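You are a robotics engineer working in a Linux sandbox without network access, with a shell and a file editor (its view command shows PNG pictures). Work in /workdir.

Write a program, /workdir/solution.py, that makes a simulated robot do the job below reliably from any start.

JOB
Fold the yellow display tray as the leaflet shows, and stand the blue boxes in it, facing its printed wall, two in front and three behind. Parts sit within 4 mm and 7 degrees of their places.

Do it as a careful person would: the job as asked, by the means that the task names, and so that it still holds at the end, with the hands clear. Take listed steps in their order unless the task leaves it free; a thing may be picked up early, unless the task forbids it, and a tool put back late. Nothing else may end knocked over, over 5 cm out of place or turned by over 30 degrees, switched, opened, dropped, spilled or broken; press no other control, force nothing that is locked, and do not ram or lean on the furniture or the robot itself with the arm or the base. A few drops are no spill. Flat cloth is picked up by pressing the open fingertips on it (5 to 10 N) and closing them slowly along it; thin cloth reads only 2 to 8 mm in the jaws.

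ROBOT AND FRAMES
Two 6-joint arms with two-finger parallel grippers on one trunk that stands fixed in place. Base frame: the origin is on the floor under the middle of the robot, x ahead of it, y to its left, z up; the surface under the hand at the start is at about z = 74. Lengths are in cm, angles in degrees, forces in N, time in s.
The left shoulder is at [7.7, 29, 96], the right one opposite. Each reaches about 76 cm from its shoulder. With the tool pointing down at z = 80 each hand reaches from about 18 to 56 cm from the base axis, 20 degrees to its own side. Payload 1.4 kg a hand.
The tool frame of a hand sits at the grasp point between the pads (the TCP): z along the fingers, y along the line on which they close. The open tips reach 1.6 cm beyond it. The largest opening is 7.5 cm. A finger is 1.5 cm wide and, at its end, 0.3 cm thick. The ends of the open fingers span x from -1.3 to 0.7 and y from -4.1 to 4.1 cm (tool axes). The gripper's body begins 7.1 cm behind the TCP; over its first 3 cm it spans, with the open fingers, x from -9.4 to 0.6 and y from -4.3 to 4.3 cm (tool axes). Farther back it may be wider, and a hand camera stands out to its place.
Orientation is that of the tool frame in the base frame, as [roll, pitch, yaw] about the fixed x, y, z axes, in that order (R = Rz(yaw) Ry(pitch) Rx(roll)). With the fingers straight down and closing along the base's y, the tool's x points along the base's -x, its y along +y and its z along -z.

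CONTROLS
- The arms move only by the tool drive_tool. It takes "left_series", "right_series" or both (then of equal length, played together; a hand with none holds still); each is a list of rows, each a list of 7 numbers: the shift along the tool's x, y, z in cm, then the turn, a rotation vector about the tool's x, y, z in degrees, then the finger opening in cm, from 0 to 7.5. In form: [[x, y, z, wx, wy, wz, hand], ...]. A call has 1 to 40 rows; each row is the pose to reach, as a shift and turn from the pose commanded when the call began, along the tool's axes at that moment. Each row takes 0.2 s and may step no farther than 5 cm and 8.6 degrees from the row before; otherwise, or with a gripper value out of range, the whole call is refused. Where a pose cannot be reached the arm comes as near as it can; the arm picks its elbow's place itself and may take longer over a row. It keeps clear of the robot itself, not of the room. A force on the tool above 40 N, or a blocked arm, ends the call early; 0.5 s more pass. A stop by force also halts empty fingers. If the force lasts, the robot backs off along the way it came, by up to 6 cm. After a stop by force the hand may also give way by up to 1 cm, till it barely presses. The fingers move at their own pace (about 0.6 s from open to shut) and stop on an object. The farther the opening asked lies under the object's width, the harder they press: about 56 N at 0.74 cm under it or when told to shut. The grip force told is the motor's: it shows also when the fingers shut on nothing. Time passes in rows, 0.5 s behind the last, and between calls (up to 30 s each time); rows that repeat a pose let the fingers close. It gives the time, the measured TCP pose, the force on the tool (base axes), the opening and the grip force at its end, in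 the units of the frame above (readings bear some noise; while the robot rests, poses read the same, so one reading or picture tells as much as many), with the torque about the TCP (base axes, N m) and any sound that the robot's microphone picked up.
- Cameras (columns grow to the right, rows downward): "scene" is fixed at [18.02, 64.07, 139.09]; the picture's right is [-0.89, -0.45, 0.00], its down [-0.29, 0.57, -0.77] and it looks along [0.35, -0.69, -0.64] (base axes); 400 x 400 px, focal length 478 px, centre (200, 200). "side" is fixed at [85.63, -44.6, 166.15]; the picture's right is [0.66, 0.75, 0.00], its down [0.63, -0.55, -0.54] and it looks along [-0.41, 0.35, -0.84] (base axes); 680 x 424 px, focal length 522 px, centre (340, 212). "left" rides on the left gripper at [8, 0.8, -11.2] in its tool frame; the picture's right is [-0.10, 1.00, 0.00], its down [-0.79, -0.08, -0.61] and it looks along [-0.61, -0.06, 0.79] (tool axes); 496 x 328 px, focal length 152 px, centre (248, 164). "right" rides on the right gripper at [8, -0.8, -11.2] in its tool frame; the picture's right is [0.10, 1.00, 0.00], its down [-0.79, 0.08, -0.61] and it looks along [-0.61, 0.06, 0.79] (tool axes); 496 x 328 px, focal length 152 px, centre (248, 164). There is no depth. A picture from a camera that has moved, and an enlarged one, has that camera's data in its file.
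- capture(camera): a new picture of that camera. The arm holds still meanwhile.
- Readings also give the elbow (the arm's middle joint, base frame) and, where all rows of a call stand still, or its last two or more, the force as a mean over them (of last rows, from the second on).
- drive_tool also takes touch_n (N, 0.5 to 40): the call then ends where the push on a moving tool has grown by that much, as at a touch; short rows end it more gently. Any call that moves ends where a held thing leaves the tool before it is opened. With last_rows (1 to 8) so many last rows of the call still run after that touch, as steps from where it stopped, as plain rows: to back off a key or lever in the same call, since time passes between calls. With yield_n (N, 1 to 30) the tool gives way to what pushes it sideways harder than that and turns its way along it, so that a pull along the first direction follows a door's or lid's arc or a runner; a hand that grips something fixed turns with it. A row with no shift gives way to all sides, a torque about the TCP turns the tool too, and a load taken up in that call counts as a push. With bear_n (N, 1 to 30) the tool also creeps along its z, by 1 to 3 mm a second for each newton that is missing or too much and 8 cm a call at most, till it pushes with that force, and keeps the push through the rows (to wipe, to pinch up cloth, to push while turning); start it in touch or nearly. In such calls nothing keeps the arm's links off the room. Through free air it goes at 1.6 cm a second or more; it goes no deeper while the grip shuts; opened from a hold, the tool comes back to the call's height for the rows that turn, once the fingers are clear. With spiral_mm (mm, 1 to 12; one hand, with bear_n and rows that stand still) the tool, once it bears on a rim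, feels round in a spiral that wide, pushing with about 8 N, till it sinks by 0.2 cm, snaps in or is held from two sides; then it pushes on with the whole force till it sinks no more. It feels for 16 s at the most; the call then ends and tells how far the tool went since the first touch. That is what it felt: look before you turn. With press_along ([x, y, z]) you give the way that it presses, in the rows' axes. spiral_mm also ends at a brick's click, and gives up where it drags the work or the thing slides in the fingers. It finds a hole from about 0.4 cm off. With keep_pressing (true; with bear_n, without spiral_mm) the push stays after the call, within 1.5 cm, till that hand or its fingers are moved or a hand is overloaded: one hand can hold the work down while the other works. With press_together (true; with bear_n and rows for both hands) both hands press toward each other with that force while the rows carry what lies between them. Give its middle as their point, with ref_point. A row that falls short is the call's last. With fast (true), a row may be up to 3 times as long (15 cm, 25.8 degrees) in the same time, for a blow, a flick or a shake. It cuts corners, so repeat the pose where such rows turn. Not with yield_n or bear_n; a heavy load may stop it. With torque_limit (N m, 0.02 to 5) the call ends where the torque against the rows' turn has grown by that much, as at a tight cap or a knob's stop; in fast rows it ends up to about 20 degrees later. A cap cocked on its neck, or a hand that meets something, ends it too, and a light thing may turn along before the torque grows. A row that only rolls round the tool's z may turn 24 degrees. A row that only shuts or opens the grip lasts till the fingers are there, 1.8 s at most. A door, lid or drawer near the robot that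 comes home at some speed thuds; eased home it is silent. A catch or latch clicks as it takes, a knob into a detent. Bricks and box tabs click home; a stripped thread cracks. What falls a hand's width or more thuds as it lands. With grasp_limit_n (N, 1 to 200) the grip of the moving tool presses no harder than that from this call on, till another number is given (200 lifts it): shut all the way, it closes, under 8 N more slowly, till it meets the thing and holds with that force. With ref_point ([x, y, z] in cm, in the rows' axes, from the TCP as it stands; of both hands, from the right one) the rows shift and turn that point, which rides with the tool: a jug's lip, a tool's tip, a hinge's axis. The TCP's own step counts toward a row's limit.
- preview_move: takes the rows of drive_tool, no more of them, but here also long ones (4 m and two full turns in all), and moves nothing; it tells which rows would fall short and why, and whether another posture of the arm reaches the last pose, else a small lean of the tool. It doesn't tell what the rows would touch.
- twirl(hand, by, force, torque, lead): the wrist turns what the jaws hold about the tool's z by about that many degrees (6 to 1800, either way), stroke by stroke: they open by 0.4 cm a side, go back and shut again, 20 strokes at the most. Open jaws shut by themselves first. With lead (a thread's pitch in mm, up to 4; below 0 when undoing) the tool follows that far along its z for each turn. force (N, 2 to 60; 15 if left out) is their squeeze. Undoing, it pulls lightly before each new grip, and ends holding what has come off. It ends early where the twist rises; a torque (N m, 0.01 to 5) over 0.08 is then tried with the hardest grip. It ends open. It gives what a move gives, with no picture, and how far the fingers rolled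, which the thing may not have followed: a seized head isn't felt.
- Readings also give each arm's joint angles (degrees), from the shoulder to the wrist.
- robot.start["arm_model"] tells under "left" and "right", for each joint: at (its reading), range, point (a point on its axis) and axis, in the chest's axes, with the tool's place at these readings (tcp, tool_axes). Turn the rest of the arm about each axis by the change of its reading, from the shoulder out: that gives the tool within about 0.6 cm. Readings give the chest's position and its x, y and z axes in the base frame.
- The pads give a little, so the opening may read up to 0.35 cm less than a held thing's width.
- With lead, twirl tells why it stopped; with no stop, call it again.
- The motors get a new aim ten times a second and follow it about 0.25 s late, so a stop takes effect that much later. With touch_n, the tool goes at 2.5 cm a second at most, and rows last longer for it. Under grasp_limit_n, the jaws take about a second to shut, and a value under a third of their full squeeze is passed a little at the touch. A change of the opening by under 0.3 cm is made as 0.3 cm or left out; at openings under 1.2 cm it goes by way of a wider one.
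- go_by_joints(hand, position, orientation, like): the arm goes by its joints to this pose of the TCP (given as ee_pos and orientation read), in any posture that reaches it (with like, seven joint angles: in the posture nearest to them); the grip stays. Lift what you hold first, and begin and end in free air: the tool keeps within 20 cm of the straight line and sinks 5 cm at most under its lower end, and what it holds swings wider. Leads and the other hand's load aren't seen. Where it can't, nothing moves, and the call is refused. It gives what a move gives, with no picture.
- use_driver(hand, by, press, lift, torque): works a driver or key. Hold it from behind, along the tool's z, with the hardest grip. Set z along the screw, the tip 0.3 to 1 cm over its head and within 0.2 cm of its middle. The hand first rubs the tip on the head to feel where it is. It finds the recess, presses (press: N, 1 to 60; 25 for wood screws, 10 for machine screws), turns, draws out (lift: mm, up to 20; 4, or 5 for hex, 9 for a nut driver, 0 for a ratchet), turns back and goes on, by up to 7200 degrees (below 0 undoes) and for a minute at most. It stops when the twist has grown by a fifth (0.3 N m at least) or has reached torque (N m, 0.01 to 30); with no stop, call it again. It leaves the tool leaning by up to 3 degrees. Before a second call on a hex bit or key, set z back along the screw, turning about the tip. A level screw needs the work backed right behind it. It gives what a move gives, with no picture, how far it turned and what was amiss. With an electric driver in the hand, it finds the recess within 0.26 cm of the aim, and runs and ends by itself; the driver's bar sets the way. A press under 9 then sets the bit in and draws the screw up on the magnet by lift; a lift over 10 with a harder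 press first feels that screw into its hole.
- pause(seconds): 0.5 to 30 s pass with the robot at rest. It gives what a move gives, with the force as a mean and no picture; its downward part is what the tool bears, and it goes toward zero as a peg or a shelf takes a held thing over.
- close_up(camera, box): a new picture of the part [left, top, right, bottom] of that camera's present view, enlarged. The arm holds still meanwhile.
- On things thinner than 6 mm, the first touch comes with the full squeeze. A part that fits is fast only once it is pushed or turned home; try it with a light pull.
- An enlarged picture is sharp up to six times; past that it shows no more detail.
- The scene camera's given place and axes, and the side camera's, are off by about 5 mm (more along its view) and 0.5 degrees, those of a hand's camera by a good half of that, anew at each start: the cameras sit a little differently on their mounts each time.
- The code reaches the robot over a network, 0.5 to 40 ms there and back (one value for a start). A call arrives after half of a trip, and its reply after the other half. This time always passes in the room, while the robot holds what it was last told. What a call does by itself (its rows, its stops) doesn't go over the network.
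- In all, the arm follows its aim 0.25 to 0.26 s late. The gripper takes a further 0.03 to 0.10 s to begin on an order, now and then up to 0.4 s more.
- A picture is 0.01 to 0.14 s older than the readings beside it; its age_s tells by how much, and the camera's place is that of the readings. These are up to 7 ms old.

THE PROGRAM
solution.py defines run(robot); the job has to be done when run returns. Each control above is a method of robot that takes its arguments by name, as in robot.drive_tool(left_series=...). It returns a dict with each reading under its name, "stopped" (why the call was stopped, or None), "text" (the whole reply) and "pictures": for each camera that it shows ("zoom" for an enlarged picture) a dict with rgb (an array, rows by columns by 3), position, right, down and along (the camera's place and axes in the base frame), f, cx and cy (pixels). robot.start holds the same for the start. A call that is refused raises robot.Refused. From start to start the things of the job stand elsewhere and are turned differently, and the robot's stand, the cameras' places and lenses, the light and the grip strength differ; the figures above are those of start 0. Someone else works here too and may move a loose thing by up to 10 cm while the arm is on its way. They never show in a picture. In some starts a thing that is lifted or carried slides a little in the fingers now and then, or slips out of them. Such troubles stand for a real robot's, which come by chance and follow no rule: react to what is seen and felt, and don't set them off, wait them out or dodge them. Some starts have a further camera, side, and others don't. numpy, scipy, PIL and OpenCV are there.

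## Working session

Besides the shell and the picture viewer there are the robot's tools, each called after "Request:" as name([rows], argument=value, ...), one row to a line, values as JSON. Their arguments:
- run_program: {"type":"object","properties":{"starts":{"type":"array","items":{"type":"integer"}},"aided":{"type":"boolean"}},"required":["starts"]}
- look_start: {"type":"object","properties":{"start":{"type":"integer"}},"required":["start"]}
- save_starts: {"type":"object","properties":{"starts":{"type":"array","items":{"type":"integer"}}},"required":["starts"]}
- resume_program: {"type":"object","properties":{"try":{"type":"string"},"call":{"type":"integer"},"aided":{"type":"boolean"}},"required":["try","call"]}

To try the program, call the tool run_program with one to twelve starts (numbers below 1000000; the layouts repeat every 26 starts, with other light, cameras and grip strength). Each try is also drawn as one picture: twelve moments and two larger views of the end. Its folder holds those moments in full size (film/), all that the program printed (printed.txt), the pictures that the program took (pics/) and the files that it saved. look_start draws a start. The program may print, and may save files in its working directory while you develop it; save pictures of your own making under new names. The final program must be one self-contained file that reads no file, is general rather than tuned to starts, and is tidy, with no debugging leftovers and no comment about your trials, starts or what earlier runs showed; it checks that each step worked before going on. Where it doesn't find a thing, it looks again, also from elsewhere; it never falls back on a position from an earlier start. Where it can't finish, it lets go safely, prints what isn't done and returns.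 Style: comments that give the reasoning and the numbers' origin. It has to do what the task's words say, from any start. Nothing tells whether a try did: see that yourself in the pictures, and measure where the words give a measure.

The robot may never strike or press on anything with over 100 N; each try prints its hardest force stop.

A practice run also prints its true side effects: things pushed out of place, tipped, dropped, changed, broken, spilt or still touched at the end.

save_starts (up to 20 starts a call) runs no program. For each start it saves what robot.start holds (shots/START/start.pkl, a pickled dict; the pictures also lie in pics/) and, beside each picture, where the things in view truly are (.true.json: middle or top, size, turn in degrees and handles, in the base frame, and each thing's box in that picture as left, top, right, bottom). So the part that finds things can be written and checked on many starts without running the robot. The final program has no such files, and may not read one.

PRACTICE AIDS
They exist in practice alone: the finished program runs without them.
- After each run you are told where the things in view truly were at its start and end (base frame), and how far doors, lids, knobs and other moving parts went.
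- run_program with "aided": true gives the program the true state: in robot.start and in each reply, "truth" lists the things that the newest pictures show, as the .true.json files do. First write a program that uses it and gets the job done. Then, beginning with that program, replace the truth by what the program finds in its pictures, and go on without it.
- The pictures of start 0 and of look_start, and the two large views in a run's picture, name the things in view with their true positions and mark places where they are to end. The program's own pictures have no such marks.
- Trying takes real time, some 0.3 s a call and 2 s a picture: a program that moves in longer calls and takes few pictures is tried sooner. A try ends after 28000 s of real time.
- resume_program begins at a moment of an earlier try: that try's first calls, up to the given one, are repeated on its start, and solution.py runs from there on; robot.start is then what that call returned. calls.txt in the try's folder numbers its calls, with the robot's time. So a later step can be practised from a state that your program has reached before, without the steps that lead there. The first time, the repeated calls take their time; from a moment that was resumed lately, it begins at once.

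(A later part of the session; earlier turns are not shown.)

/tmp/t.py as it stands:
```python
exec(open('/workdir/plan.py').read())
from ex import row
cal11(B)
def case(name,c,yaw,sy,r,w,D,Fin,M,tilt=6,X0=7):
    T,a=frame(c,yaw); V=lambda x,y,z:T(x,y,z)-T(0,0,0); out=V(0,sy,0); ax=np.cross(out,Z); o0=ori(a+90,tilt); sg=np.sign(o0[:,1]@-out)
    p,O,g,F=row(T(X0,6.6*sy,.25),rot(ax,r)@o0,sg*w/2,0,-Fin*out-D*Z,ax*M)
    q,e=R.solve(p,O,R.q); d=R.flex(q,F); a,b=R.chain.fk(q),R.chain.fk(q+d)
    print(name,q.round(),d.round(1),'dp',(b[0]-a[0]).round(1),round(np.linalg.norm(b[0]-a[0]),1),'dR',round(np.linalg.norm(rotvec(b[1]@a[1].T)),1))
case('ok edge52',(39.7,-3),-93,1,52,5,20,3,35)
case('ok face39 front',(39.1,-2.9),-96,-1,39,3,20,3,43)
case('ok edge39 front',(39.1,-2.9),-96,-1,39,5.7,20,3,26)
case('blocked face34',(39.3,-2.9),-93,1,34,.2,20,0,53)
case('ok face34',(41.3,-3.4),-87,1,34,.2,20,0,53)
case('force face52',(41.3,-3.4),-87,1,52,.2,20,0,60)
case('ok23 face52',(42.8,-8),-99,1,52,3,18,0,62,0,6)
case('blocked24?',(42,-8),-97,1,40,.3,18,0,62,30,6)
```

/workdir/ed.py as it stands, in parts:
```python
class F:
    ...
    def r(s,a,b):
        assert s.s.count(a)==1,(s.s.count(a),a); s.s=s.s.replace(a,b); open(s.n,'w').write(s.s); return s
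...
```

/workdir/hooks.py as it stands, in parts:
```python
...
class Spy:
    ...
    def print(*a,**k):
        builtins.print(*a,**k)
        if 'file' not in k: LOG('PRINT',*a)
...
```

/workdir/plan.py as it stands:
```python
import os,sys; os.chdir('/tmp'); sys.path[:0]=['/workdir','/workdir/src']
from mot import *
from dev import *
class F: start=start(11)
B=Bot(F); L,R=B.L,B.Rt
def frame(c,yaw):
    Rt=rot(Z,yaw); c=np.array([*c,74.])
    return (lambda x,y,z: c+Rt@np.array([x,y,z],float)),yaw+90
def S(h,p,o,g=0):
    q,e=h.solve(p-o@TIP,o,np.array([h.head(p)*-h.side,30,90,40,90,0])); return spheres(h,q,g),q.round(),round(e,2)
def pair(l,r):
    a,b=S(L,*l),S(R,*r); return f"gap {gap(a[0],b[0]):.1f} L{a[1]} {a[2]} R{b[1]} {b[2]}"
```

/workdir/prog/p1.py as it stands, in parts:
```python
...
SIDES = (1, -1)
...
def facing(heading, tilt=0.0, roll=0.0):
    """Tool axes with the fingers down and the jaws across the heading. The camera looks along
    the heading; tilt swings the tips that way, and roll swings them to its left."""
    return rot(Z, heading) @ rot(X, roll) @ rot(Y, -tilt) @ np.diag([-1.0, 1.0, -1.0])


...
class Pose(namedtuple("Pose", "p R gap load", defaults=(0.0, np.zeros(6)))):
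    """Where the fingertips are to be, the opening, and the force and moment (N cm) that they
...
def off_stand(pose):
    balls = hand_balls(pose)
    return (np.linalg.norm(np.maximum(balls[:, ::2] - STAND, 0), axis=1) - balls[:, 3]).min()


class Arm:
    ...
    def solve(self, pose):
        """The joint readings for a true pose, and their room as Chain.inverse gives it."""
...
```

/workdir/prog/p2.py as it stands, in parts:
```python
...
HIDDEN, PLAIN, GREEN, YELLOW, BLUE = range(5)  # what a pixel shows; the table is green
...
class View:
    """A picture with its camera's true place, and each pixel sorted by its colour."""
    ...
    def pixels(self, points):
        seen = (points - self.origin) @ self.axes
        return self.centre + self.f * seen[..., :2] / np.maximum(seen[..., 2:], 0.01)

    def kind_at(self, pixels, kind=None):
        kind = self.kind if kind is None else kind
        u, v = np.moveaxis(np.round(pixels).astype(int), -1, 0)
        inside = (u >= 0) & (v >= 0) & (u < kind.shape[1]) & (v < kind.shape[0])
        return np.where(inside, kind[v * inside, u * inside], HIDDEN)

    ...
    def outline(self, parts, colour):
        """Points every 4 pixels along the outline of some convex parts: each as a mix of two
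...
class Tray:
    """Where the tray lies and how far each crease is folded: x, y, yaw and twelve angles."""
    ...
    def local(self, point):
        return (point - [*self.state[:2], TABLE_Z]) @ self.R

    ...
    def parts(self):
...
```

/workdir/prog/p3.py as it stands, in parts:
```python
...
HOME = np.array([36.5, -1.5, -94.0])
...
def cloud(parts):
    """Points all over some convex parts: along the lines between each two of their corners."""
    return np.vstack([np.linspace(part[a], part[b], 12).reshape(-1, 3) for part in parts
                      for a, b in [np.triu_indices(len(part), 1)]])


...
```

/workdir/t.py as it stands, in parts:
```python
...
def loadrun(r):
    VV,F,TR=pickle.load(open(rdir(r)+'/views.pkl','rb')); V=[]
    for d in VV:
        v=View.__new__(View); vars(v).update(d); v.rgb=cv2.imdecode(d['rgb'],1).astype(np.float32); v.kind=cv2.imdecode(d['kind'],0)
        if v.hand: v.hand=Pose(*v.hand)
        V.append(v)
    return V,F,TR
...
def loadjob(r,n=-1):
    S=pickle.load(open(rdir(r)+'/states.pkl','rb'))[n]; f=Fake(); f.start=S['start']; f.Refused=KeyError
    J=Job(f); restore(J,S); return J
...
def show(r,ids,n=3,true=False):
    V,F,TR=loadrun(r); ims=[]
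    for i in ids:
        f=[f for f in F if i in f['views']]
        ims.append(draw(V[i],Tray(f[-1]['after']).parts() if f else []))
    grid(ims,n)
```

```bash
cd /workdir && cat hooks.py t.py ed.py t7.py t1.py
```

```text
# ================= DEV HOOKS =================
import pickle, time, traceback, glob
np.set_printoptions(precision=2, suppress=True, linewidth=200)
class Spy:
    def __init__(s, robot, n0):
        s.r=robot; s.start=robot.start; s.Refused=robot.Refused; s.n=n0; s.t=0; s.truth=robot.start.get('truth'); s.last=robot.start
    def __getattr__(s, name):
        f=getattr(s.r,name)
        def g(**k):
            rep=f(**k); s.n+=1; s.t=rep.get('time',s.t); s.truth=rep.get('truth'); s.last=rep
            if rep.get('stopped') and 'left the tool' not in rep['stopped']: LOG('   STOP',rep['stopped'][:160])
            elif 'out of reach' in rep['text']: LOG('   TEXT',[l for l in rep['text'].split('\n') if 'out of reach' in l][0][:200])
            if rep.get('heard'): LOG('   heard',rep['heard'])
            if name=='drive_tool': TRACE.append((s.n,s.t,rep.get('stopped'),{a:rep[a] for a in rep if a.startswith(('left_','right_'))},s.truth))
            return rep
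        return g
OUT=None; SPY=None; VIEWS=[]; STATES={}; TRACE=[]; DEPTH=[0]; FOLLOWS=[]
def LOG(*a):
    print(f'{SPY.n:4d} {SPY.t:5.0f}', *a, file=OUT, flush=True)
def true_tray(T):
    st=np.full(15,np.nan)
    for t in T or []:
        n=t['name']
        if n=='yellow display tray': st[:2]=t['centre'][:2]; st[2]=t['yaw']
        elif n.startswith('yellow display tray') and 'now' in t:
            w=n.split()[3:]
            if w[0] in('front','back'): st[Tray.WALLS[1 if w[0]=='back' else -1]]=t['now']
            else:
                sx=1 if w[0]=='right' else -1
                if w[2]=='ear': st[Tray.EARS[sx,1 if w[1]=='back' else -1]]=t['now']
                else: st[Tray.ENDS[sx][{'outer':0,'wall':1,'inner':2}[w[1]]]]=t['now']
    return st
def fmt(st):
    f=lambda v:' '.join('-' if np.isnan(x) else f'{x:.0f}' for x in v)
    return f'({st[0]:.1f} {st[1]:.1f} {st[2]:.1f}) W {f(st[3:5])} E {f(st[5:9])} R {f(st[9:12])} L {f(st[12:])}'
def true_boxes(T):
    st=true_tray(T)
    if np.isnan(st[0]): return []
    tr=Tray(st[:3])
    return [(tr.local(np.array(t['centre'])),wrap(t['yaw']-st[2]),t.get('tilt',0)) for t in T if t['name']=='cistern block box']
def snapshot(job):
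    b=job.bench
    return dict(arms={k:{n:(tuple(v) if isinstance(v,Pose) else v) for n,v in vars(a).items() if n in('errors','sense','sent','aim','aim_q','q')} for k,a in b.arms.items()},
      heard=b.body.heard,tray=b.tray.state.copy(),locked=b.tray.locked.copy(),open=b.open,boxes=[dict(vars(x)) for x in b.boxes],
      start={k:(list(v) if k=='pictures' else v) for k,v in SPY.start.items()})
def restore(job,S):
    b=job.bench
    for k,a in b.arms.items():
        for n,v in S['arms'][k].items(): setattr(a,n,Pose(*v) if n in('sent','aim') else v)
    b.body.heard=S['heard']; b.tray=Tray(S['tray']); b.tray.locked=S['locked']; b.open=S['open']; b.boxes=[]
    for d in S['boxes']:
        x=Box(d['middle'],d['R']); vars(x).update(d); b.boxes.append(x)
def bfmt(b): return f'[{b.middle[0]:.1f} {b.middle[1]:.1f} {b.middle[2]-74:.1f} y{b.yaw:.0f}{"" if b.standing else " LYING"}{f" r{b.read:.1f}" if b.read else ""}]'
def hook(cls,name,before=None,after=None):
    f=getattr(cls,name) if isinstance(cls,type) else cls[name]
    def g(*a,**k):
        if before: before(*a,**k)
        r=f(*a,**k)
        if after: after(r,*a,**k)
        return r
    if isinstance(cls,type): setattr(cls,name,staticmethod(g) if isinstance(cls.__dict__[name],staticmethod) else g)
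    else: cls[name]=g
GONE=[0]
def letgo(*a):
    LOG('LET GO'); GONE[0]+=1
    if GONE[0]>MAXGO: raise RuntimeError('dev: too many troubles')
_run=run
def run(robot):
    global OUT,SPY,print
    OUT=open('out.txt','w'); S=None
    if RESUME:
        S=pickle.load(open(glob.glob(f'/workdir/runs/{RESUME[0]}*')[0]+'/states.pkl','rb'))[RESUME[1]]
    SPY=Spy(robot,RESUME[1] if RESUME else 0); J=[]
    if S:
        SPY.start={**S['start'],**{k:v for k,v in robot.start.items() if k not in('arm_model','pictures')}}
    def made(r,job,*a):
        J.append(job)
        if S:
            restore(job,S); Bench.survey=lambda self:None
    hook(Job,'__init__',after=made)
    def mark(name):
        def f(self,*a,**k):
            STATES.setdefault(SPY.n,snapshot(J[0])); LOG(name,*[bfmt(x) if isinstance(x,Box) else x for x in a if isinstance(x,(int,Box))])
        return f
    for n in 'slide_home bend_flap raise_wall turn_ear close_end press_home'.split(): hook(Folder,n,mark(n))
    hook(Folder,'make_room',lambda *a:STATES.setdefault(SPY.n,snapshot(J[0])))
    hook(Job,'fill_next',lambda *a:STATES.setdefault(SPY.n,snapshot(J[0])))
    hook(Porter,'carry',mark('carry')); hook(Job,'let_go',letgo)
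    def viewed(r,v,*a):
        v.id=len(VIEWS); VIEWS.append(dict(n=SPY.n,rgb=cv2.imencode('.png',v.rgb.astype(np.uint8))[1],kind=cv2.imencode('.png',v.kind)[1],truth=SPY.truth,v=v))
    hook(View,'__init__',after=viewed)
    def follow0(t,views,options=()): FOLLOWS.append(dict(n=SPY.n,state=t.state.copy(),locked=t.locked.copy(),views=[v.id for v in views],options=options))
    def follow1(r,t,views,options=()):
        tt=true_tray(SPY.truth); d=t.state-tt; FOLLOWS[-1]['after']=t.state.copy()
        bad=np.nanmax(np.r_[0,np.abs(d[3:])])>4
        if not r or options or bad or VERBOSE: LOG(f'   v{views[-1].id}','see ' if r else 'FAIL',fmt(t.state), '' if np.isnan(d[0]) else f'| d {d[:3].round(1)}')
        if SPY.truth and (bad or not r): LOG('       true',fmt(tt))
    hook(Tray,'follow',follow0,follow1)
    hook(globals(),'calibrate',after=lambda r,*a:LOG('calibrate',r))
    hook(Bench,'count_boxes',after=lambda r,b,*a:LOG('boxes',*[bfmt(x) for x in b.boxes]))
    def measured(r,p,box,view):
        tr=p.bench.tray; loc=tr.local(box.middle); TB=true_boxes(SPY.truth); s=''
        if TB:
            t=min(TB,key=lambda t:np.linalg.norm(t[0][:2]-loc[:2])); s=f'true {t[0][:2]} {t[1]:.1f}'+(f' tilt {t[2]}' if t[2]>2 else '')
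        if not r or VERBOSE or p.bench.floor_under(box.middle): LOG(f'   v{view.id} measure',r,f'{loc[:2]} {wrap(box.yaw-tr.yaw):.1f}',f'r{box.read:.1f}',s)
    hook(Porter,'measure',after=measured)
    def held(r,g,v):
        tr=J[0].bench.tray; b=r.holding(v.hand); loc=tr.local(b.middle); TB=true_boxes(SPY.truth); s=''; e=0
        if TB:
            t=min(TB,key=lambda t:np.linalg.norm(t[0]-loc)); s=f'err {loc-t[0]} true tilt {t[2]}'; e=t[2]
        if VERBOSE or e>2 or np.abs(r.p-g.p).max()>.3 or np.abs(r.R-g.R).max()>.01: LOG(f'   v{v.id} held',g.arm.name,f'w{g.width} t{np.degrees(np.arccos(-g.R[2,2])):.0f}',r.p-g.p,rotvec(r.R@g.R.T),s)
    hook(Porter,'as_held',after=held)
    for h in EXTRA: h(J)
    import builtins
    def print(*a,**k):
        builtins.print(*a,**k)
        if 'file' not in k: LOG('PRINT',*a)
    t0=time.process_time()
    try: _run(SPY)
    except Exception: LOG(traceback.format_exc())
    LOG('END cpu',round(time.process_time()-t0))
    for d in VIEWS:
        v=d.pop('v'); d.update(f=v.f,centre=v.centre,origin=v.origin,axes=v.axes,arm=v.arm and v.arm.sx,hand=v.arm and tuple(v.hand))
    STATES[-1]=snapshot(J[0])
    pickle.dump(STATES,open('states.pkl','wb')); pickle.dump((VIEWS,FOLLOWS,TRACE),open('views.pkl','wb'))
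RESUME=None; MAXGO=4; VERBOSE=False; EXTRA=[]
import pickle,time,sys
from dev import grid,truth,bright
for f in sorted(__import__('glob').glob('/workdir/prog/p[0-9].py')): exec(compile(open(f).read(),f,'exec'))
np.set_printoptions(precision=2,suppress=True,linewidth=190)
class Fake: pass
def load(s,run=62):
    st,L=pickle.load(open(f'/workdir/runs/{run:03d}_start{s}/log.pkl','rb')); r=Fake(); r.start=st; B=Body(r); V=[]
    for cam,rep,arms in L:
        for a in B.arms.values():
            q=arms[a.name][0]; a.sense=np.clip(a.sense+(q-a.q)*2,-1,1); a.reading=Pose(*arms[a.name][1]); a.width=a.reading.gap; a.rounding=a.reading.p-a.chain.forward(q)[0]; a.q=q-a.PLAY*a.sense
        V.append(View(rep['pictures'][cam],B,{'left':B.arms[-1],'right':B.arms[1]}.get(cam)))
    return B,V
PAL=np.array([[0,0,0],[200,200,200],[40,140,60],[240,200,0],[0,60,255]],np.uint8)
def draw(v,parts,im=None,S=1,col=(255,0,0)):
    if im is None: im=cv2.resize(bright(v.rgb,.8),None,fx=S,fy=S,interpolation=cv2.INTER_CUBIC)
    for p in parts:
        if v.depth(p).min()>1: cv2.polylines(im,[cv2.convexHull(np.round(((v.pixels(p)+.5)*S-.5)*16).astype(np.int32))],True,col,1,cv2.LINE_AA,4)
    return im
def loadcal(s):
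    B,V=load(s); E,st=pickle.load(open(f'runs/062_start{s}/cal.pkl','rb'))
    for a,e in zip(B.arms.values(),E): a.errors=e
    H=[v for v in V if v.arm]
    for v in H: v.place_camera()
    return B,H,Tray(st)
import glob
def rdir(r): return glob.glob(f'/workdir/runs/{r}*')[0]
def loadrun(r):
    VV,F,TR=pickle.load(open(rdir(r)+'/views.pkl','rb')); V=[]
    for d in VV:
        v=View.__new__(View); vars(v).update(d); v.rgb=cv2.imdecode(d['rgb'],1).astype(np.float32); v.kind=cv2.imdecode(d['kind'],0)
        if v.hand: v.hand=Pose(*v.hand)
        V.append(v)
    return V,F,TR
_h=open('/workdir/hooks.py').read(); exec(_h[_h.index('def true_tray'):_h.index('def hook')])
def loadjob(r,n=-1):
    S=pickle.load(open(rdir(r)+'/states.pkl','rb'))[n]; f=Fake(); f.start=S['start']; f.Refused=KeyError
    J=Job(f); restore(J,S); return J
def trace(r,a,b,sides=(1,-1),box=False):
    """fingertips in the true tray's frame (gauge taken from the first follow)"""
    V,F,TR=loadrun(r); J=loadjob(r); f=F[0]; est=Tray(f['state'][:3]); tru=Tray(true_tray(TR[0][4])[:3])
    for n,t,stop,rep,T in TR:
        if a<=n<=b:
            st=true_tray(T); s=f'{n} {t:.0f} '+('' if box else fmt(st))
            for sx in sides:
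                arm=J.bench.arms[sx]; arm.sense*=0; arm.read(rep); p=tru.point(est.local(arm.now.p)); l=Tray(st[:3]).local(p)
                s+=f' | {l.round(2 if box else 1)} w{arm.width:.2f} F{np.round(rep[arm.name+"_wrist_force"]).astype(int)}'
                if box: x=min(true_boxes(T),key=lambda x:np.linalg.norm(x[0]-l)); s+=f' z-axis {(arm.now.R[:,2]@Tray(st[:3]).R)} box {x[0]} {x[1]} {x[2]}'
            print(s,(stop or '')[:40])
def show(r,ids,n=3,true=False):
    V,F,TR=loadrun(r); ims=[]
    for i in ids:
        f=[f for f in F if i in f['views']]
        ims.append(draw(V[i],Tray(f[-1]['after']).parts() if f else []))
    grid(ims,n)
class F:
    def __init__(s,n): s.n=f'/workdir/prog/p{n}.py' if isinstance(n,int) else n; s.s=open(s.n).read()
    def r(s,a,b):
        assert s.s.count(a)==1,(s.s.count(a),a); s.s=s.s.replace(a,b); open(s.n,'w').write(s.s); return s
    def between(s,a,b,new):
        i=s.s.index(a); j=s.s.index(b,i+1) if b else len(s.s); s.s=s.s[:i]+new+s.s[j:]; open(s.n,'w').write(s.s); return s
# accuracy of the tray fit when started from the truth
from t import *
import t
def full_truth(V,TR):
    """latest known true state for each view"""
    ev=sorted([(n,0,T) for n,_,_,_,T in TR]+[(v.n,1+i,v.truth) for i,v in enumerate(V)],key=lambda e:e[:2]); cur=np.zeros(15); out={}
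    for n,i,T in ev:
        s=true_tray(T); cur=np.where(np.isnan(s),cur,s)
        if i: out[i-1]=cur.copy()
    return out
if __name__=='__main__':
  for r in sys.argv[1:]:
    V,F,TR=loadrun(r); FT=full_truth(V,TR); D=[]
    for f in F[:48]:
        tt=FT[f['views'][-1]]; st=tt.copy(); st[:3]+=(F[0]['state']-FT[0])[:3]; sp=np.r_[2,2,6,np.where(f['locked'],.1,3)[3:]]; st[f['locked']]=90
        g=fit(lambda x:Tray(x).parts(),st,sp,[V[i] for i in f['views']],YELLOW); D.append(np.r_[g.x[:3]-tt[:3],(g.x-st)[3:],g.share,f['locked'][3]])
    D=np.array(D)
    for m in (0,1):
        E=D[D[:,-1]==m][:,:-1]
        if len(E): print(r,len(E),'mean',E.mean(0)[[0,1,2,3,4,9,11,12,14,15]],'\n          std',E.std(0)[[0,1,2,3,4,9,11,12,14,15]])
from t import *
for s in map(int,sys.argv[1:]):
    B,V=load(s); t1=time.time()
    T=Tray([48,0,-90]); T.search([v for v in V if not v.arm][:1],np.arange(-90,90,3))
    H=[v for v in V if v.arm]; ok=calibrate(B,H,T)
    tr=[t for t in truth(s) if t['name']=='yellow display tray'][0]
    F=[fit(lambda x:Tray(x).parts(),T.state[:3],[2,2,5],[v],YELLOW) for v in H]
    e=[np.array(t['centre']) for n in('right inner','left inner') for t in truth(s) if n in t['name']]
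    TT=Tray([*tr['centre'][:2],turn_between(Z,X,e[0]-e[1]) if len(e)==2 else tr['yaw']])
    bs=find_boxes(H,np.ones(MAP.shape[:2],bool),[],6); o=[]
    for b in bs:
        p=TT.point(T.local(b.middle)); t=min([t for t in truth(s) if 'box' in t['name']],key=lambda t:np.linalg.norm(p-t['centre'])); dy=b.yaw-T.yaw+TT.yaw-t['yaw']
        o.append([np.linalg.norm((p-t['centre'])[:2]),abs(wrap(dy,360 if b.read>.7 else 180)),1-b.share])
    print(s,ok,(T.state[:3]-TT.state[:3]),'rms',np.sqrt(np.mean([(f.x-T.state[:3])**2 for f in F],0)),'cam',[a.errors[12:15] for a in B.arms.values()],len(bs),np.max(o,0),[round(float(b.read),1) for b in bs])
```

```bash
cd /workdir && export OMP_NUM_THREADS=1 OPENBLAS_NUM_THREADS=1 && python3 - <<'E'
from ed import F
F(2).r("view.outline(parts)\n","view.outline(parts, colour)\n")
E
(python3 t1.py 0 1 2 > /tmp/a 2>&1; python3 t7.py 067_start2 >> /tmp/a 2>&1) & (python3 t1.py 4 7 9 > /tmp/b 2>&1; python3 t7.py 067_start0 >> /tmp/b 2>&1); wait; cat /tmp/a /tmp/b
```

```text
0 True [-1.07  0.56  1.42] rms [0.04 0.06 0.1 ] cam [array([-0.09,  0.07,  0.28]), array([ 0.14,  0.17, -0.3 ])] 5 [0.24 1.35 0.14] [0.0, 3.7, 2.1, 3.5, 2.5]
1 True [-0.77 -0.01  0.11] rms [0.03 0.04 0.07] cam [array([ 0.32,  0.14, -0.39]), array([-0.14, -0.41,  0.15])] 5 [0.13 1.11 0.23] [2.4, 2.8, 3.7, 3.7, 3.1]
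2 True [-1.6 -0.3 -0.8] rms [0.04 0.05 0.07] cam [array([-0.05,  0.12, -0.12]), array([-0.29, -0.19,  0.62])] 5 [0.32 1.57 0.09] [2.3, 1.7, 3.7, 3.8, 1.8]
067_start2 26 mean [-1.45  0.09 -0.02 -0.29  0.2   0.74 -0.33  0.47  0.25  0.87] 
          std [0.06 0.08 0.33 0.68 1.09 0.74 0.67 0.55 0.38 0.04]
067_start2 22 mean [-1.54  0.12 -0.11 -0.04 -0.03  0.   -0.   -0.01 -0.    0.81] 
          std [0.08 0.15 0.53 0.01 0.01 0.   0.   0.01 0.   0.07]
4 True [-0.43  0.69  0.75] rms [0.03 0.04 0.1 ] cam [array([ 0.49,  0.23, -0.33]), array([-0.07,  0.05, -0.36])] 5 [0.08 1.53 0.2 ] [1.9, 2.5, 3.2, 3.2, 3.0]
7 True [0.09 0.24 0.05] rms [0.03 0.05 0.08] cam [array([ 0.19, -0.04, -0.18]), array([ 0.46,  0.15, -0.37])] 5 [0.11 1.42 0.32] [1.8, 3.5, 3.7, 1.7, 0.4]
9 True [0.07 0.16 0.65] rms [0.03 0.04 0.07] cam [array([-0.17,  0.47,  0.17]), array([ 0.04, -0.32,  0.24])] 5 [0.21 1.55 0.14] [0.3, 3.9, 2.7, 3.9, 0.0]
067_start0 15 mean [-1.02  0.09  0.96 -0.3   0.44  0.59 -0.68  1.   -0.31  0.88] 
          std [0.04 0.09 0.29 0.94 0.99 0.46 0.67 0.52 1.07 0.03]
```

```bash
cd /workdir && cat runs/067_start2/out.txt | cut -c1-190 | head -120; cat mock.py
```

```text
  38    51 calibrate True
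  38    51 boxes [48.6 -22.2 4.1 y95 r1.3] [65.4 -23.9 4.1 y-59 r1.8] [39.5 -24.2 4.1 y110 r3.4] [50.8 39.3 4.1 y-107 r3.6] [34.5 28.6 4.1 y-71 r3.7]
  38    51 slide_home
  38    51 carry [48.6 -22.2 4.1 y95 r1.3]
  48    71    v19 held right w5.4 t0 [-0.    0.31 -0.  ] [-0.  0.  0.] err [-0.18  0.47  0.09] true tilt 0
  53    77 carry [39.5 -24.2 4.1 y110 r3.4]
  77   121 carry [34.5 28.6 4.1 y-71 r3.7]
  92   147 bend_flap 1
 103   170    v30 see  (37.3 0.1 -94.6) W -1 1 E 0 1 -0 -0 R 1 1 15 L 1 0 0 | d [-1.4  0.   0.4]
 103   170        true (38.7 0.1 -95.0) W - 0 E - 0 0 0 R 0 -0 22 L 0 0 -0
 103   170 bend_flap -1
 114   193    v32 see  (37.1 -0.4 -94.7) W -1 1 E 0 1 0 -0 R 1 1 15 L -0 0 19 | d [-1.6  0.   0.3]
 114   193        true (38.7 -0.4 -95.0) W - 0 E - 0 - 0 R 0 -0 22 L -0 -0 20
 114   193 raise_wall 1
 128   222    v34 see  (37.2 -0.4 -94.6) W 0 3 E 1 1 0 -0 R 1 0 15 L 1 0 20 | d [-1.5  0.   0.4]
 128   222        true (38.7 -0.4 -95.0) W 0 2 E 0 - 0 0 R - -0 22 L 0 -0 20
 128   222 raise_wall 1
 139   244    v36 see  (37.0 -0.4 -95.6) W 1 14 E 1 0 0 -0 R 2 0 14 L 1 0 20 | d [-1.4  0.1  0.4]
 139   244        true (38.4 -0.5 -96.0) W 0 13 E 0 - 0 0 R - -0 22 L 0 -0 20
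 139   244 raise_wall 1
 150   267    v38 see  (36.8 -0.4 -96.3) W 1 30 E 1 -0 0 -0 R 2 0 14 L 1 0 20 | d [-1.4  0.1 -0.3]
 150   267        true (38.2 -0.5 -96.0) W 0 30 E 0 - 0 0 R - -0 22 L 0 -0 20
 150   267 raise_wall 1
 160   292    v40 see  (36.5 -0.4 -96.4) W 2 75 E 1 -1 0 -0 R 2 0 14 L 1 1 20 | d [-1.4  0.1  0.6]
 160   292        true (37.9 -0.5 -97.0) W 1 70 E 0 - 0 -1 R - -0 22 L 1 -0 20
 160   292 raise_wall 1
 174   313    v42 see  (36.4 -0.5 -96.9) W 2 76 E 1 1 0 -35 R 2 0 14 L 2 1 20 | d [-1.4  0.   0.1]
 174   313        true (37.8 -0.5 -97.0) W 1 88 E 0 - 0 -34 R - -0 22 L 1 -0 20
 174   313 raise_wall 1
 188   334    v44 see  (36.3 -0.4 -97.2) W 1 95 E 0 -39 0 -35 R 3 -0 14 L 2 1 20 | d [-1.5  0.1 -0.2]
 188   334        true (37.8 -0.5 -97.0) W 1 93 E 0 - 0 -39 R - -0 22 L 1 -0 20
 188   334 raise_wall -1
 204   368    v46 see  (36.3 -0.5 -96.9) W 13 95 E -0 -40 0 -35 R 4 0 14 L 2 1 20 | d [-1.5  0.   0.1]
 204   368        true (37.8 -0.5 -97.0) W 12 93 E 0 - 0 -39 R - -0 22 L 1 -0 20
 204   368 raise_wall -1
 215   392    v48 see  (36.4 -0.5 -96.9) W 27 96 E -0 -40 0 -35 R 3 0 14 L 2 1 20 | d [-1.5 -0.   0.1]
 215   392        true (37.9 -0.5 -97.0) W 26 93 E 0 - 0 -39 R - -0 22 L 1 -0 20
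 215   392 raise_wall -1
 225   415    v50 see  (36.4 -0.5 -96.9) W 65 96 E 1 -40 -0 -35 R 3 0 14 L 1 1 20 | d [-1.5  0.1  0.1]
 225   415        true (37.9 -0.6 -97.0) W 63 93 E 0 - 0 -39 R - -0 22 L 0 -0 20
 225   415 raise_wall -1
 239   437    v52 see  (36.4 -0.5 -96.7) W 86 96 E -20 -40 -21 -35 R 2 0 14 L 1 1 20 | d [-1.5  0.1  0.3]
 239   437        true (37.9 -0.6 -97.0) W 85 93 E -20 - -20 -39 R - -0 22 L 0 -0 20
 239   437 turn_ear -1 -1
 251   473    v54 see  (36.4 -0.3 -96.3) W 87 95 E -21 -40 83 -37 R 3 0 14 L 0 1 20 | d [-1.4  0.2 -0.3]
 251   473        true (37.8 -0.5 -96.0) W 85 93 E -20 -40 85 -39 R 0 -0 22 L - - 20
 251   473 turn_ear -1 1
 260   499    v56 see  (36.4 -0.2 -95.9) W 87 95 E -22 -40 83 84 R 3 1 15 L 0 2 21 | d [-1.4  0.3  0.1]
 260   499        true (37.8 -0.5 -96.0) W 85 89 E -20 -40 85 83 R 0 -0 22 L - - 20
 260   499 turn_ear 1 -1
 272   535    v58 see  (36.3 -0.6 -96.2) W 87 94 E 84 -40 83 84 R 3 1 15 L 1 2 21 | d [-1.4 -0.1 -0.2]
 272   535        true (37.7 -0.5 -96.0) W 85 89 E 84 -39 85 83 R - - 22 L 0 0 20
 272   535 turn_ear 1 1
 281   560    v60 see  (36.2 -0.6 -96.4) W 87 94 E 84 84 83 84 R 3 1 15 L 1 2 21 | d [-1.5 -0.1 -0.4]
 281   560        true (37.7 -0.5 -96.0) W 85 90 E 84 84 85 83 R - - 22 L 0 0 20
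 281   560 close_end 1
 293   596    v62 see  (36.3 -0.4 -96.1) W 87 94 E 83 85 83 84 R 90 75 105 L 1 2 21 | d [-1.4 -0.  -0.1]
 293   596        true (37.7 -0.4 -96.0) W 86 87 E - 90 85 83 R - 76 103 L 0 0 20
 293   596 press_home 1
 296   601    heard click, click
 305   613    v64 see  (36.3 -0.5 -96.2) W 89 95 E 90 90 83 84 R 90 90 90 L 1 2 21 | d [-1.4  0.  -0.2]
 305   613        true (37.7 -0.5 -96.0) W 88 88 E 90 - 85 83 R 89 88 - L 0 0 20
 305   613 close_end -1
 321   657    v66 see  (36.4 -0.5 -96.7) W 90 95 E 90 90 83 84 R 90 90 90 L 4 22 35 | d [-1.4  0.3  0.3]
 321   657        true (37.8 -0.8 -97.0) W 88 89 E 90 90 85 83 R 90 88 91 L - - 22
 325   661    v68 see  (36.4 -1.0 -96.9) W 91 94 E 90 90 83 84 R 90 90 90 L 89 74 105 | d [-1.4 -0.2  0.1]
 325   661        true (37.8 -0.8 -97.0) W 88 89 E 90 90 85 - R 90 88 91 L - 30 22
 325   661 close_end -1
 325   661 press_home -1
 334   674    v70 see  (37.2 5.9 -96.5) W 91 95 E 90 90 83 83 R 90 90 90 L 69 70 105 | d [-0.6  6.7  0.5]
 334   674        true (37.8 -0.8 -97.0) W 89 89 E 90 90 84 - R 90 88 91 L - 30 22
 334   674 slide_home
 345   697    v72 see  (36.1 -6.7 -95.2) W 90 95 E 90 90 83 83 R 90 90 90 L 69 70 105 | d [-1.4  0.  -0.2]
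 345   697        true (37.5 -6.7 -95.0) W 89 89 E - 90 83 83 R - 88 91 L 2 30 22
 345   697 slide_home
 354   716    v74 see  (36.4 -2.8 -94.4) W 90 96 E 90 90 83 83 R 90 90 90 L 69 70 105 | d [-1.5 -0.1 -0.4]
 354   716        true (37.9 -2.7 -94.0) W 89 89 E - 90 83 83 R 90 88 - L 3 30 22
 354   716 close_end -1
 369   759    v76 see  (36.5 -2.5 -94.7) W 91 95 E 90 90 83 84 R 90 90 90 L 90 73 105 | d [-1.4  0.2 -0.7]
 369   759        true (37.9 -2.7 -94.0) W 88 88 E 90 90 - 90 R 90 88 91 L - 78 101
 369   759 press_home -1
 372   764    heard click, click
 381   776 carry [53.5 -33.4 4.1 y175 r3.1]
 398   805    v81 measure True [6.65 2.56] 0.0 r4.1 true [6.7  2.59] 1.0
 398   805 carry [38.5 -9.6 4.3 y-94 r4.1]
 400   807    v82 measure True [6.66 2.44] -0.0 r4.2 true [6.7  2.59] 1.0
 412   824    v84 measure True [6.76 3.04] -0.3 r5.0 true [6.86 3.11] 0.0
 412   824 carry [65.4 -23.9 4.1 y-59 r1.8]
 412   824 carry [65.4 -23.9 4.1 y-59 r1.8]
 426   847 carry [53.5 -26.4 4.1 y-176 r3.2]
 440   871    v90 measure True [-0.12  2.63] 0.2 r5.0 true [-0.04  2.71] 1.0
 440   871 carry [38.7 -9.6 4.3 y-95 r5.0]
 442   872    v91 measure True [6.83 2.84] -0.7 r6.0 true [6.86 3.11] 0.0
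 449   883    v92 held right w3.6 t0 [ 0.4  -0.   -0.07] [-0.  -6.8  0. ] err [-0.3  -0.08  0.01] true tilt 1
 454   890    v93 measure True [7.46 3.17] -0.6 r7.0 true [7.55 3.17] 1.0
 454   890 carry [38.8 -10.4 4.4 y-95 r7.0]
 456   892    v94 measure True [7.52 3.32] -0.7 r8.0 true [7.55 3.17] 1.0
 463   903    v95 held right w3.6 t0 [ 0.27  0.   -0.24] [-0.   -6.83 -0.  ] err [-0.36 -0.1   0.32] true tilt 0
 468   910    v96 measure True [7.52 3.2 ] -1.0 r9.0 true [7.64 3.28] 0.0
 468   910 carry [38.9 -10.5 4.4 y-95 r9.0]
 470   911    v97 measure True [7.58 3.31] -0.8 r10.0 true [7.64 3.28] 0.0
 477   923    v98 held right w3.6 t0 [ 0.3  -0.   -0.16] [-0.   -6.21  0.  ] err [-0.44 -0.09  0.21] true tilt 1
 482   930    v99 measure True [7.35 3.16] -0.2 r11.0 true [7.55 3.17] 0.0
 482   930 carry [38.8 -10.4 4.4 y-95 r11.0]
 484   931    v100 measure True [7.39 3.31] -0.4 r11.9 true [7.55 3.17] 0.0
 491   943    v101 held right w3.6 t0 [ 0.25  0.   -0.05] [-0.   -7.45 -0.  ] err [-0.46 -0.13  0.01] true tilt 1
 496   950    v102 measure True [7.47 3.26] -0.7 r12.8 true [7.74 3.29] 0.0
 496   950 carry [38.8 -10.6 4.4 y-95 r12.8]
 498   951    v103 measure True [7.52 3.38] -0.8 r13.8 true [7.74 3.29] 0.0
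 505   964    v104 held right w3.6 t0 [ 0.39  0.   -0.06] [-0.   -6.92 -0.  ] err [-0.41 -0.01  0.11] true tilt 0
 510   970    v105 measure True [7.41 3.22] -1.0 r14.7 true [7.65 3.18] 0.0
 510   970 carry [38.8 -10.7 4.4 y-96 r14.7]
 512   972    v106 measure True [7.38 3.31] -0.7 r15.7 true [7.65 3.18] 0.0
 524   990    v108 measure True [6.85 2.82] -0.6 r16.7 true [6.98 2.82] 0.0
 524   990 carry [38.5 -10.1 4.4 y-95 r16.7]
 526   991    v109 measure True [6.84 2.82] -0.6 r17.6 true [6.98 2.82] 0.0
 533  1002    v110 held right w3.6 t0 [ 0.37 -0.   -0.03] [-0.   -6.83 -0.  ] err [-0.44 -0.05  0.06] true tilt 0
 538  1008    v111 measure True [7.51 3.11] -0.5 r18.6 true [7.75 3.19] 0.0
 538  1008 carry [38.7 -10.8 4.4 y-95 r18.6]
 540  1010    v112 measure True [7.55 3.21] -0.2 r19.0 true [7.75 3.19] 0.0
"""kinematic dry run of the whole job: python3 mock.py 0 1 2 [-v]"""
import t,sys,time
from t import *
from dev import start
VERB='-v' in sys.argv
def dry(s,S=None):
    r=Fake(); r.start=start(s); r.Refused=KeyError; J=Job(r); b=J.bench; log=[]; worst={'stand':(99,),'room':(99,)}; cur=['']; rows_n=[0]
    def send(self,arms,rows,grip):
        rows_n[0]+=len(rows)+2.5
        for row in rows:
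            for a,p in zip(arms,row):
                worst['stand']=min(worst['stand'],(round(off_stand(p),1),cur[0])); 
                if p.p[2]<83: worst['room']=min(worst['room'],(round(a.chain.inverse(p.p,p.R)[1],1),cur[0]))
        for a,p in zip(arms,rows[-1]): a.q=a.aim_q; a.sent=p; a.rounding=0.; a.width=max(p.gap,{12:6.2,15:.25}.get(grip,.25 if a.width==.25 else 0))
    Body.send=send; Body.look=lambda s,a:None; Tray.follow=lambda *a:True; t.find_boxes=lambda *a:[]
    def measure(self,box,v):
        box.looks+=1
        if min(-a.aim.R[2,2] for a in b.arms.values())>cos(35): box.read=1
        return True
    Porter.measure=measure; Porter.as_held=staticmethod(lambda g,v:g); Porter.check_hold=staticmethod(lambda g:None); Bench.count_boxes=lambda *a:None
    def survey(self):
        V=[View(p,b.body) for n,p in r.start['pictures'].items()]
        T=truth(s); tr=[x for x in T if x['name']=='yellow display tray'][0]; self.tray=Tray([*tr['centre'][:2],tr['yaw']])
        self.boxes=[Box.resting(x['centre'],x['yaw']) for x in T if x['name'].startswith('cis')]
        for x in self.boxes: x.read=1.*(x.middle[0]<62)
        o=(sum(v.kind_at(v.pixels(MAP))==GREEN for v in V)>=1)|footprint(self.tray.parts())
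        o=cv2.morphologyEx(o.astype(np.uint8),cv2.MORPH_OPEN,np.ones((3,3),np.uint8))
        self.open=cv2.morphologyEx(o,cv2.MORPH_CLOSE,np.ones((25,25),np.uint8))>0
        self.park(*self.arms.values())
        if S: S(J)
    Bench.survey=survey
    def wrap_(name,effect):
        f=ORIG.setdefault(name,getattr(Folder,name))
        def g(self,*a):
            cur[0]=name+str(a); x=f(self,*a); effect(b.tray.state,*a); return x
        setattr(Folder,name,g)
    def sl(st): st[:3]=HOME+DRIFT; log.append('SLIDE')
    def fl(st,sx): st[Tray.ENDS[sx][2]]=25
    def wl(st,sy):
        i=Tray.WALLS[sy]; st[i]={0:12,12:30,30:70,70:89}[round(st[i])]
        if st[i]==89: st[[Tray.EARS[sx,sy] for sx in SIDES]]=-35
    def er(st,sx,sy): st[Tray.EARS[sx,sy]]=84
    def ce(st,sx):
        if st[Tray.ENDS[sx][0]]<80: st[Tray.ENDS[sx]]=90,75,105; b.body.heard+='click click'
        else: log.append('END')
    for n,e in dict(slide_home=sl,bend_flap=fl,raise_wall=wl,turn_ear=er,close_end=ce).items(): wrap_(n,e)
    rel=ORIG.setdefault('rel',Porter.release); car=ORIG.setdefault('car',Porter.carry)
    def carry(self,box,goals):
        cur[0]='carry'; a=box.middle.copy(); x=car(self,box,goals)
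        if x:
            arm=min(b.arms.values(),key=lambda m:np.linalg.norm(m.aim.p-box.middle))
            log.append(f'{arm.name[0]}{np.degrees(np.arccos(min(1,-arm.aim.R[2,2]))):.0f}({a[0]:.0f},{a[1]:.0f})>'+('T' if b.floor_under(box.middle) else f'({box.middle[0]:.0f},{box.middle[1]:.0f})')+('' if box.standing else 'L'))
        return x
    Porter.carry=carry; t.print=lambda *a:log.append('!'+cur[0]+' '+str(a[0]).split(': ')[-1][:40])
    t0=time.time()
    try: J.run()
    except Trouble as e: log.append('FAIL '+str(e))
    out=[x for i,x in enumerate(log) if x not in log[max(0,i-1):i]]
    print(s,f'{time.time()-t0:.0f}s {rows_n[0]*.2:.0f}s',*[f'{k} {v[0]} {v[1]}' for k,v in worst.items() if v[0]<1.5],'|',*out,flush=True)
ORIG={}; DRIFT=np.zeros(3)
if __name__=='__main__':
    for s in sys.argv[1:]:
        if s[0]!='-': dry(int(s))
```

```bash
cd /workdir && export OMP_NUM_THREADS=1 OPENBLAS_NUM_THREADS=1 && grep -n "view.outline" prog/p2.py && python3 - <<'E'
from t import *
show('067_start2',[29,30,41,42,65,66],3)
E
```

```text
165:            a, b, t, pixels, normals = view.outline(parts, colour)
```

View /workdir/pics/m.png

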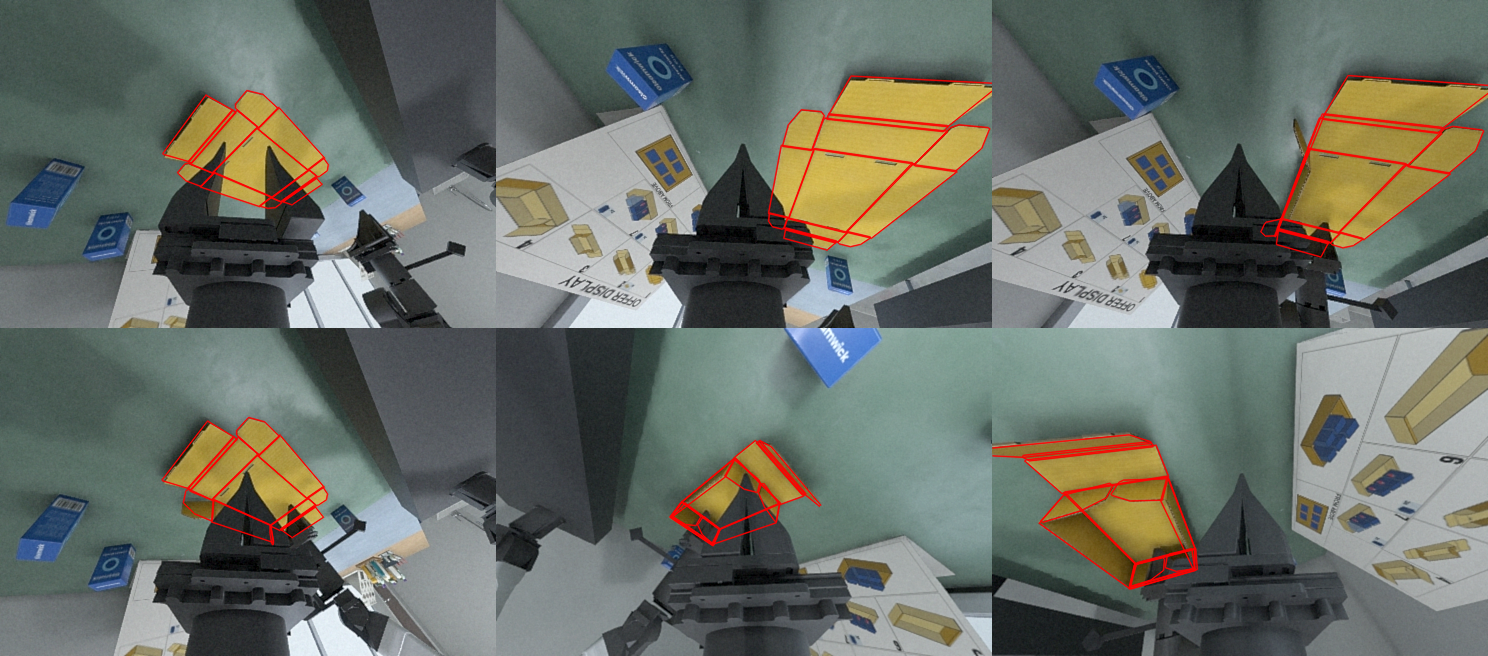

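```bash
cd /workdir && export OMP_NUM_THREADS=1 OPENBLAS_NUM_THREADS=1 && cat > t8.py <<'E'
# candidate look poses: reach, share of the tray that shows
from t import *
J=loadjob('067_start2',92); b=J.bench; V,F,TR=loadrun('067_start2'); v0=V[29]
mount=(v0.hand.R.T@(v0.origin-v0.hand.p), v0.hand.R.T@v0.axes)
def synth(pose):
    v=View.__new__(View); vars(v).update(vars(V[30])); v.origin=pose.p+pose.R@mount[0]; v.axes=pose.R@mount[1]; v.hand=pose; return v
T=Tray(np.r_[HOME,45,45,0,0,0,0,0,0,25,0,0,25]); P=cloud(T.parts())
def rate(local):
    pose=T.pose(1,local); v=synth(pose); k=v.kind_at(v.pixels(P))!=HIDDEN
    rooms=[min(b.arms[sx].solve(Tray(HOME+d).pose(sx,local))[1] for d in ([0,0,0],[2,0,5],[-2,0,-5],[2,0,-5],[-2,0,5])) for sx in SIDES]
    st=min(off_stand(Tray(HOME+[-2,0,a]).pose(sx,local)) for sx in SIDES for a in(-5,5))
    return k.mean(),min(rooms),st,T.local(v.origin)
if __name__=='__main__':
  for name,cams,heads in (('front',[(25,-10,23),(25,-12,25),(22,-12,23)],(100,115,130,145,160)),('back',[(27,12,23),(25,14,23),(25,10,23)],(160,170,180,190))):
    out=[]
    for cam in cams:
        for h in heads:
            for tilt in (15,25,35,45):
                for roll in (-20,-10,0,10,20):
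                    R=facing(h,tilt,roll); p=np.array(cam)-R@mount[0]; r=rate(Pose(p,R))
                    if r[1]>5 and r[2]>2.5: out.append((round(r[0],2),round(r[1]),round(r[2],1),cam,h,tilt,roll,p.round(1).tolist()))
    print(name); [print(o) for o in sorted(out,key=lambda o:(-o[0]+.002*o[5]+.001*abs(o[6])))[:12]]
E
python3 t8.py
```

```text
front
(np.float64(0.99), 48, np.float64(10.2), (25, -10, 23), 115, 15, -10, [21.4, 0.5, 12.8])
(np.float64(0.98), 44, np.float64(10.3), (25, -10, 23), 130, 15, 0, [17.4, -2.0, 12.7])
(np.float64(0.98), 41, np.float64(11.7), (25, -12, 25), 130, 15, 0, [17.4, -4.0, 14.7])
(np.float64(0.99), 43, np.float64(9.9), (22, -12, 23), 115, 15, 10, [15.2, -3.0, 13.0])
(np.float64(0.99), 48, np.float64(9.7), (22, -12, 23), 130, 15, -10, [15.8, -2.8, 12.8])
(np.float64(0.98), 45, np.float64(9.8), (22, -12, 23), 130, 15, 0, [14.4, -4.0, 12.7])
(np.float64(0.99), 36, np.float64(10.5), (25, -10, 23), 115, 15, 20, [16.6, -1.8, 13.6])
(np.float64(0.98), 38, np.float64(10.4), (25, -10, 23), 130, 15, 10, [16.1, -3.1, 13.0])
(np.float64(0.99), 44, np.float64(10.2), (25, -10, 23), 130, 25, 0, [16.4, -0.7, 14.8])
(np.float64(0.98), 42, np.float64(11.6), (25, -12, 25), 115, 15, -10, [21.4, -1.5, 14.8])
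(np.float64(0.99), 34, np.float64(11.9), (25, -12, 25), 115, 15, 20, [16.6, -3.8, 15.6])
(np.float64(1.0), 45, np.float64(11.5), (25, -12, 25), 115, 25, -10, [20.4, -0.2, 16.8])
back
(np.float64(0.99), 25, np.float64(26.0), (27, 12, 23), 170, 15, -10, [16.4, 15.0, 12.8])
(np.float64(0.97), 6, np.float64(24.6), (25, 10, 23), 160, 15, 0, [14.4, 13.2, 12.7])
(np.float64(0.98), 30, np.float64(24.5), (25, 10, 23), 170, 15, -10, [14.4, 13.0, 12.8])
(np.float64(0.97), 5, np.float64(26.1), (27, 12, 23), 170, 25, 0, [14.5, 13.6, 14.8])
(np.float64(0.97), 38, np.float64(24.7), (27, 12, 23), 180, 25, -20, [14.4, 14.2, 15.1])
(np.float64(0.97), 25, np.float64(25.4), (27, 12, 23), 180, 35, -10, [13.1, 12.4, 17.1])
(np.float64(0.98), 24, np.float64(23.4), (27, 12, 23), 190, 35, -20, [13.1, 11.0, 17.2])
(np.float64(0.97), 19, np.float64(24.1), (27, 12, 23), 190, 35, -10, [13.3, 10.0, 17.1])
(np.float64(0.93), 28, np.float64(26.0), (27, 12, 23), 170, 25, -10, [14.7, 15.0, 14.8])
(np.float64(0.91), 15, np.float64(28.1), (25, 14, 23), 170, 15, -10, [14.4, 17.0, 12.8])
(np.float64(0.93), 22, np.float64(27.1), (25, 14, 23), 180, 25, -10, [12.4, 14.8, 14.8])
(np.float64(0.92), 15, np.float64(24.6), (25, 10, 23), 170, 25, 0, [12.5, 11.6, 14.8])
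```

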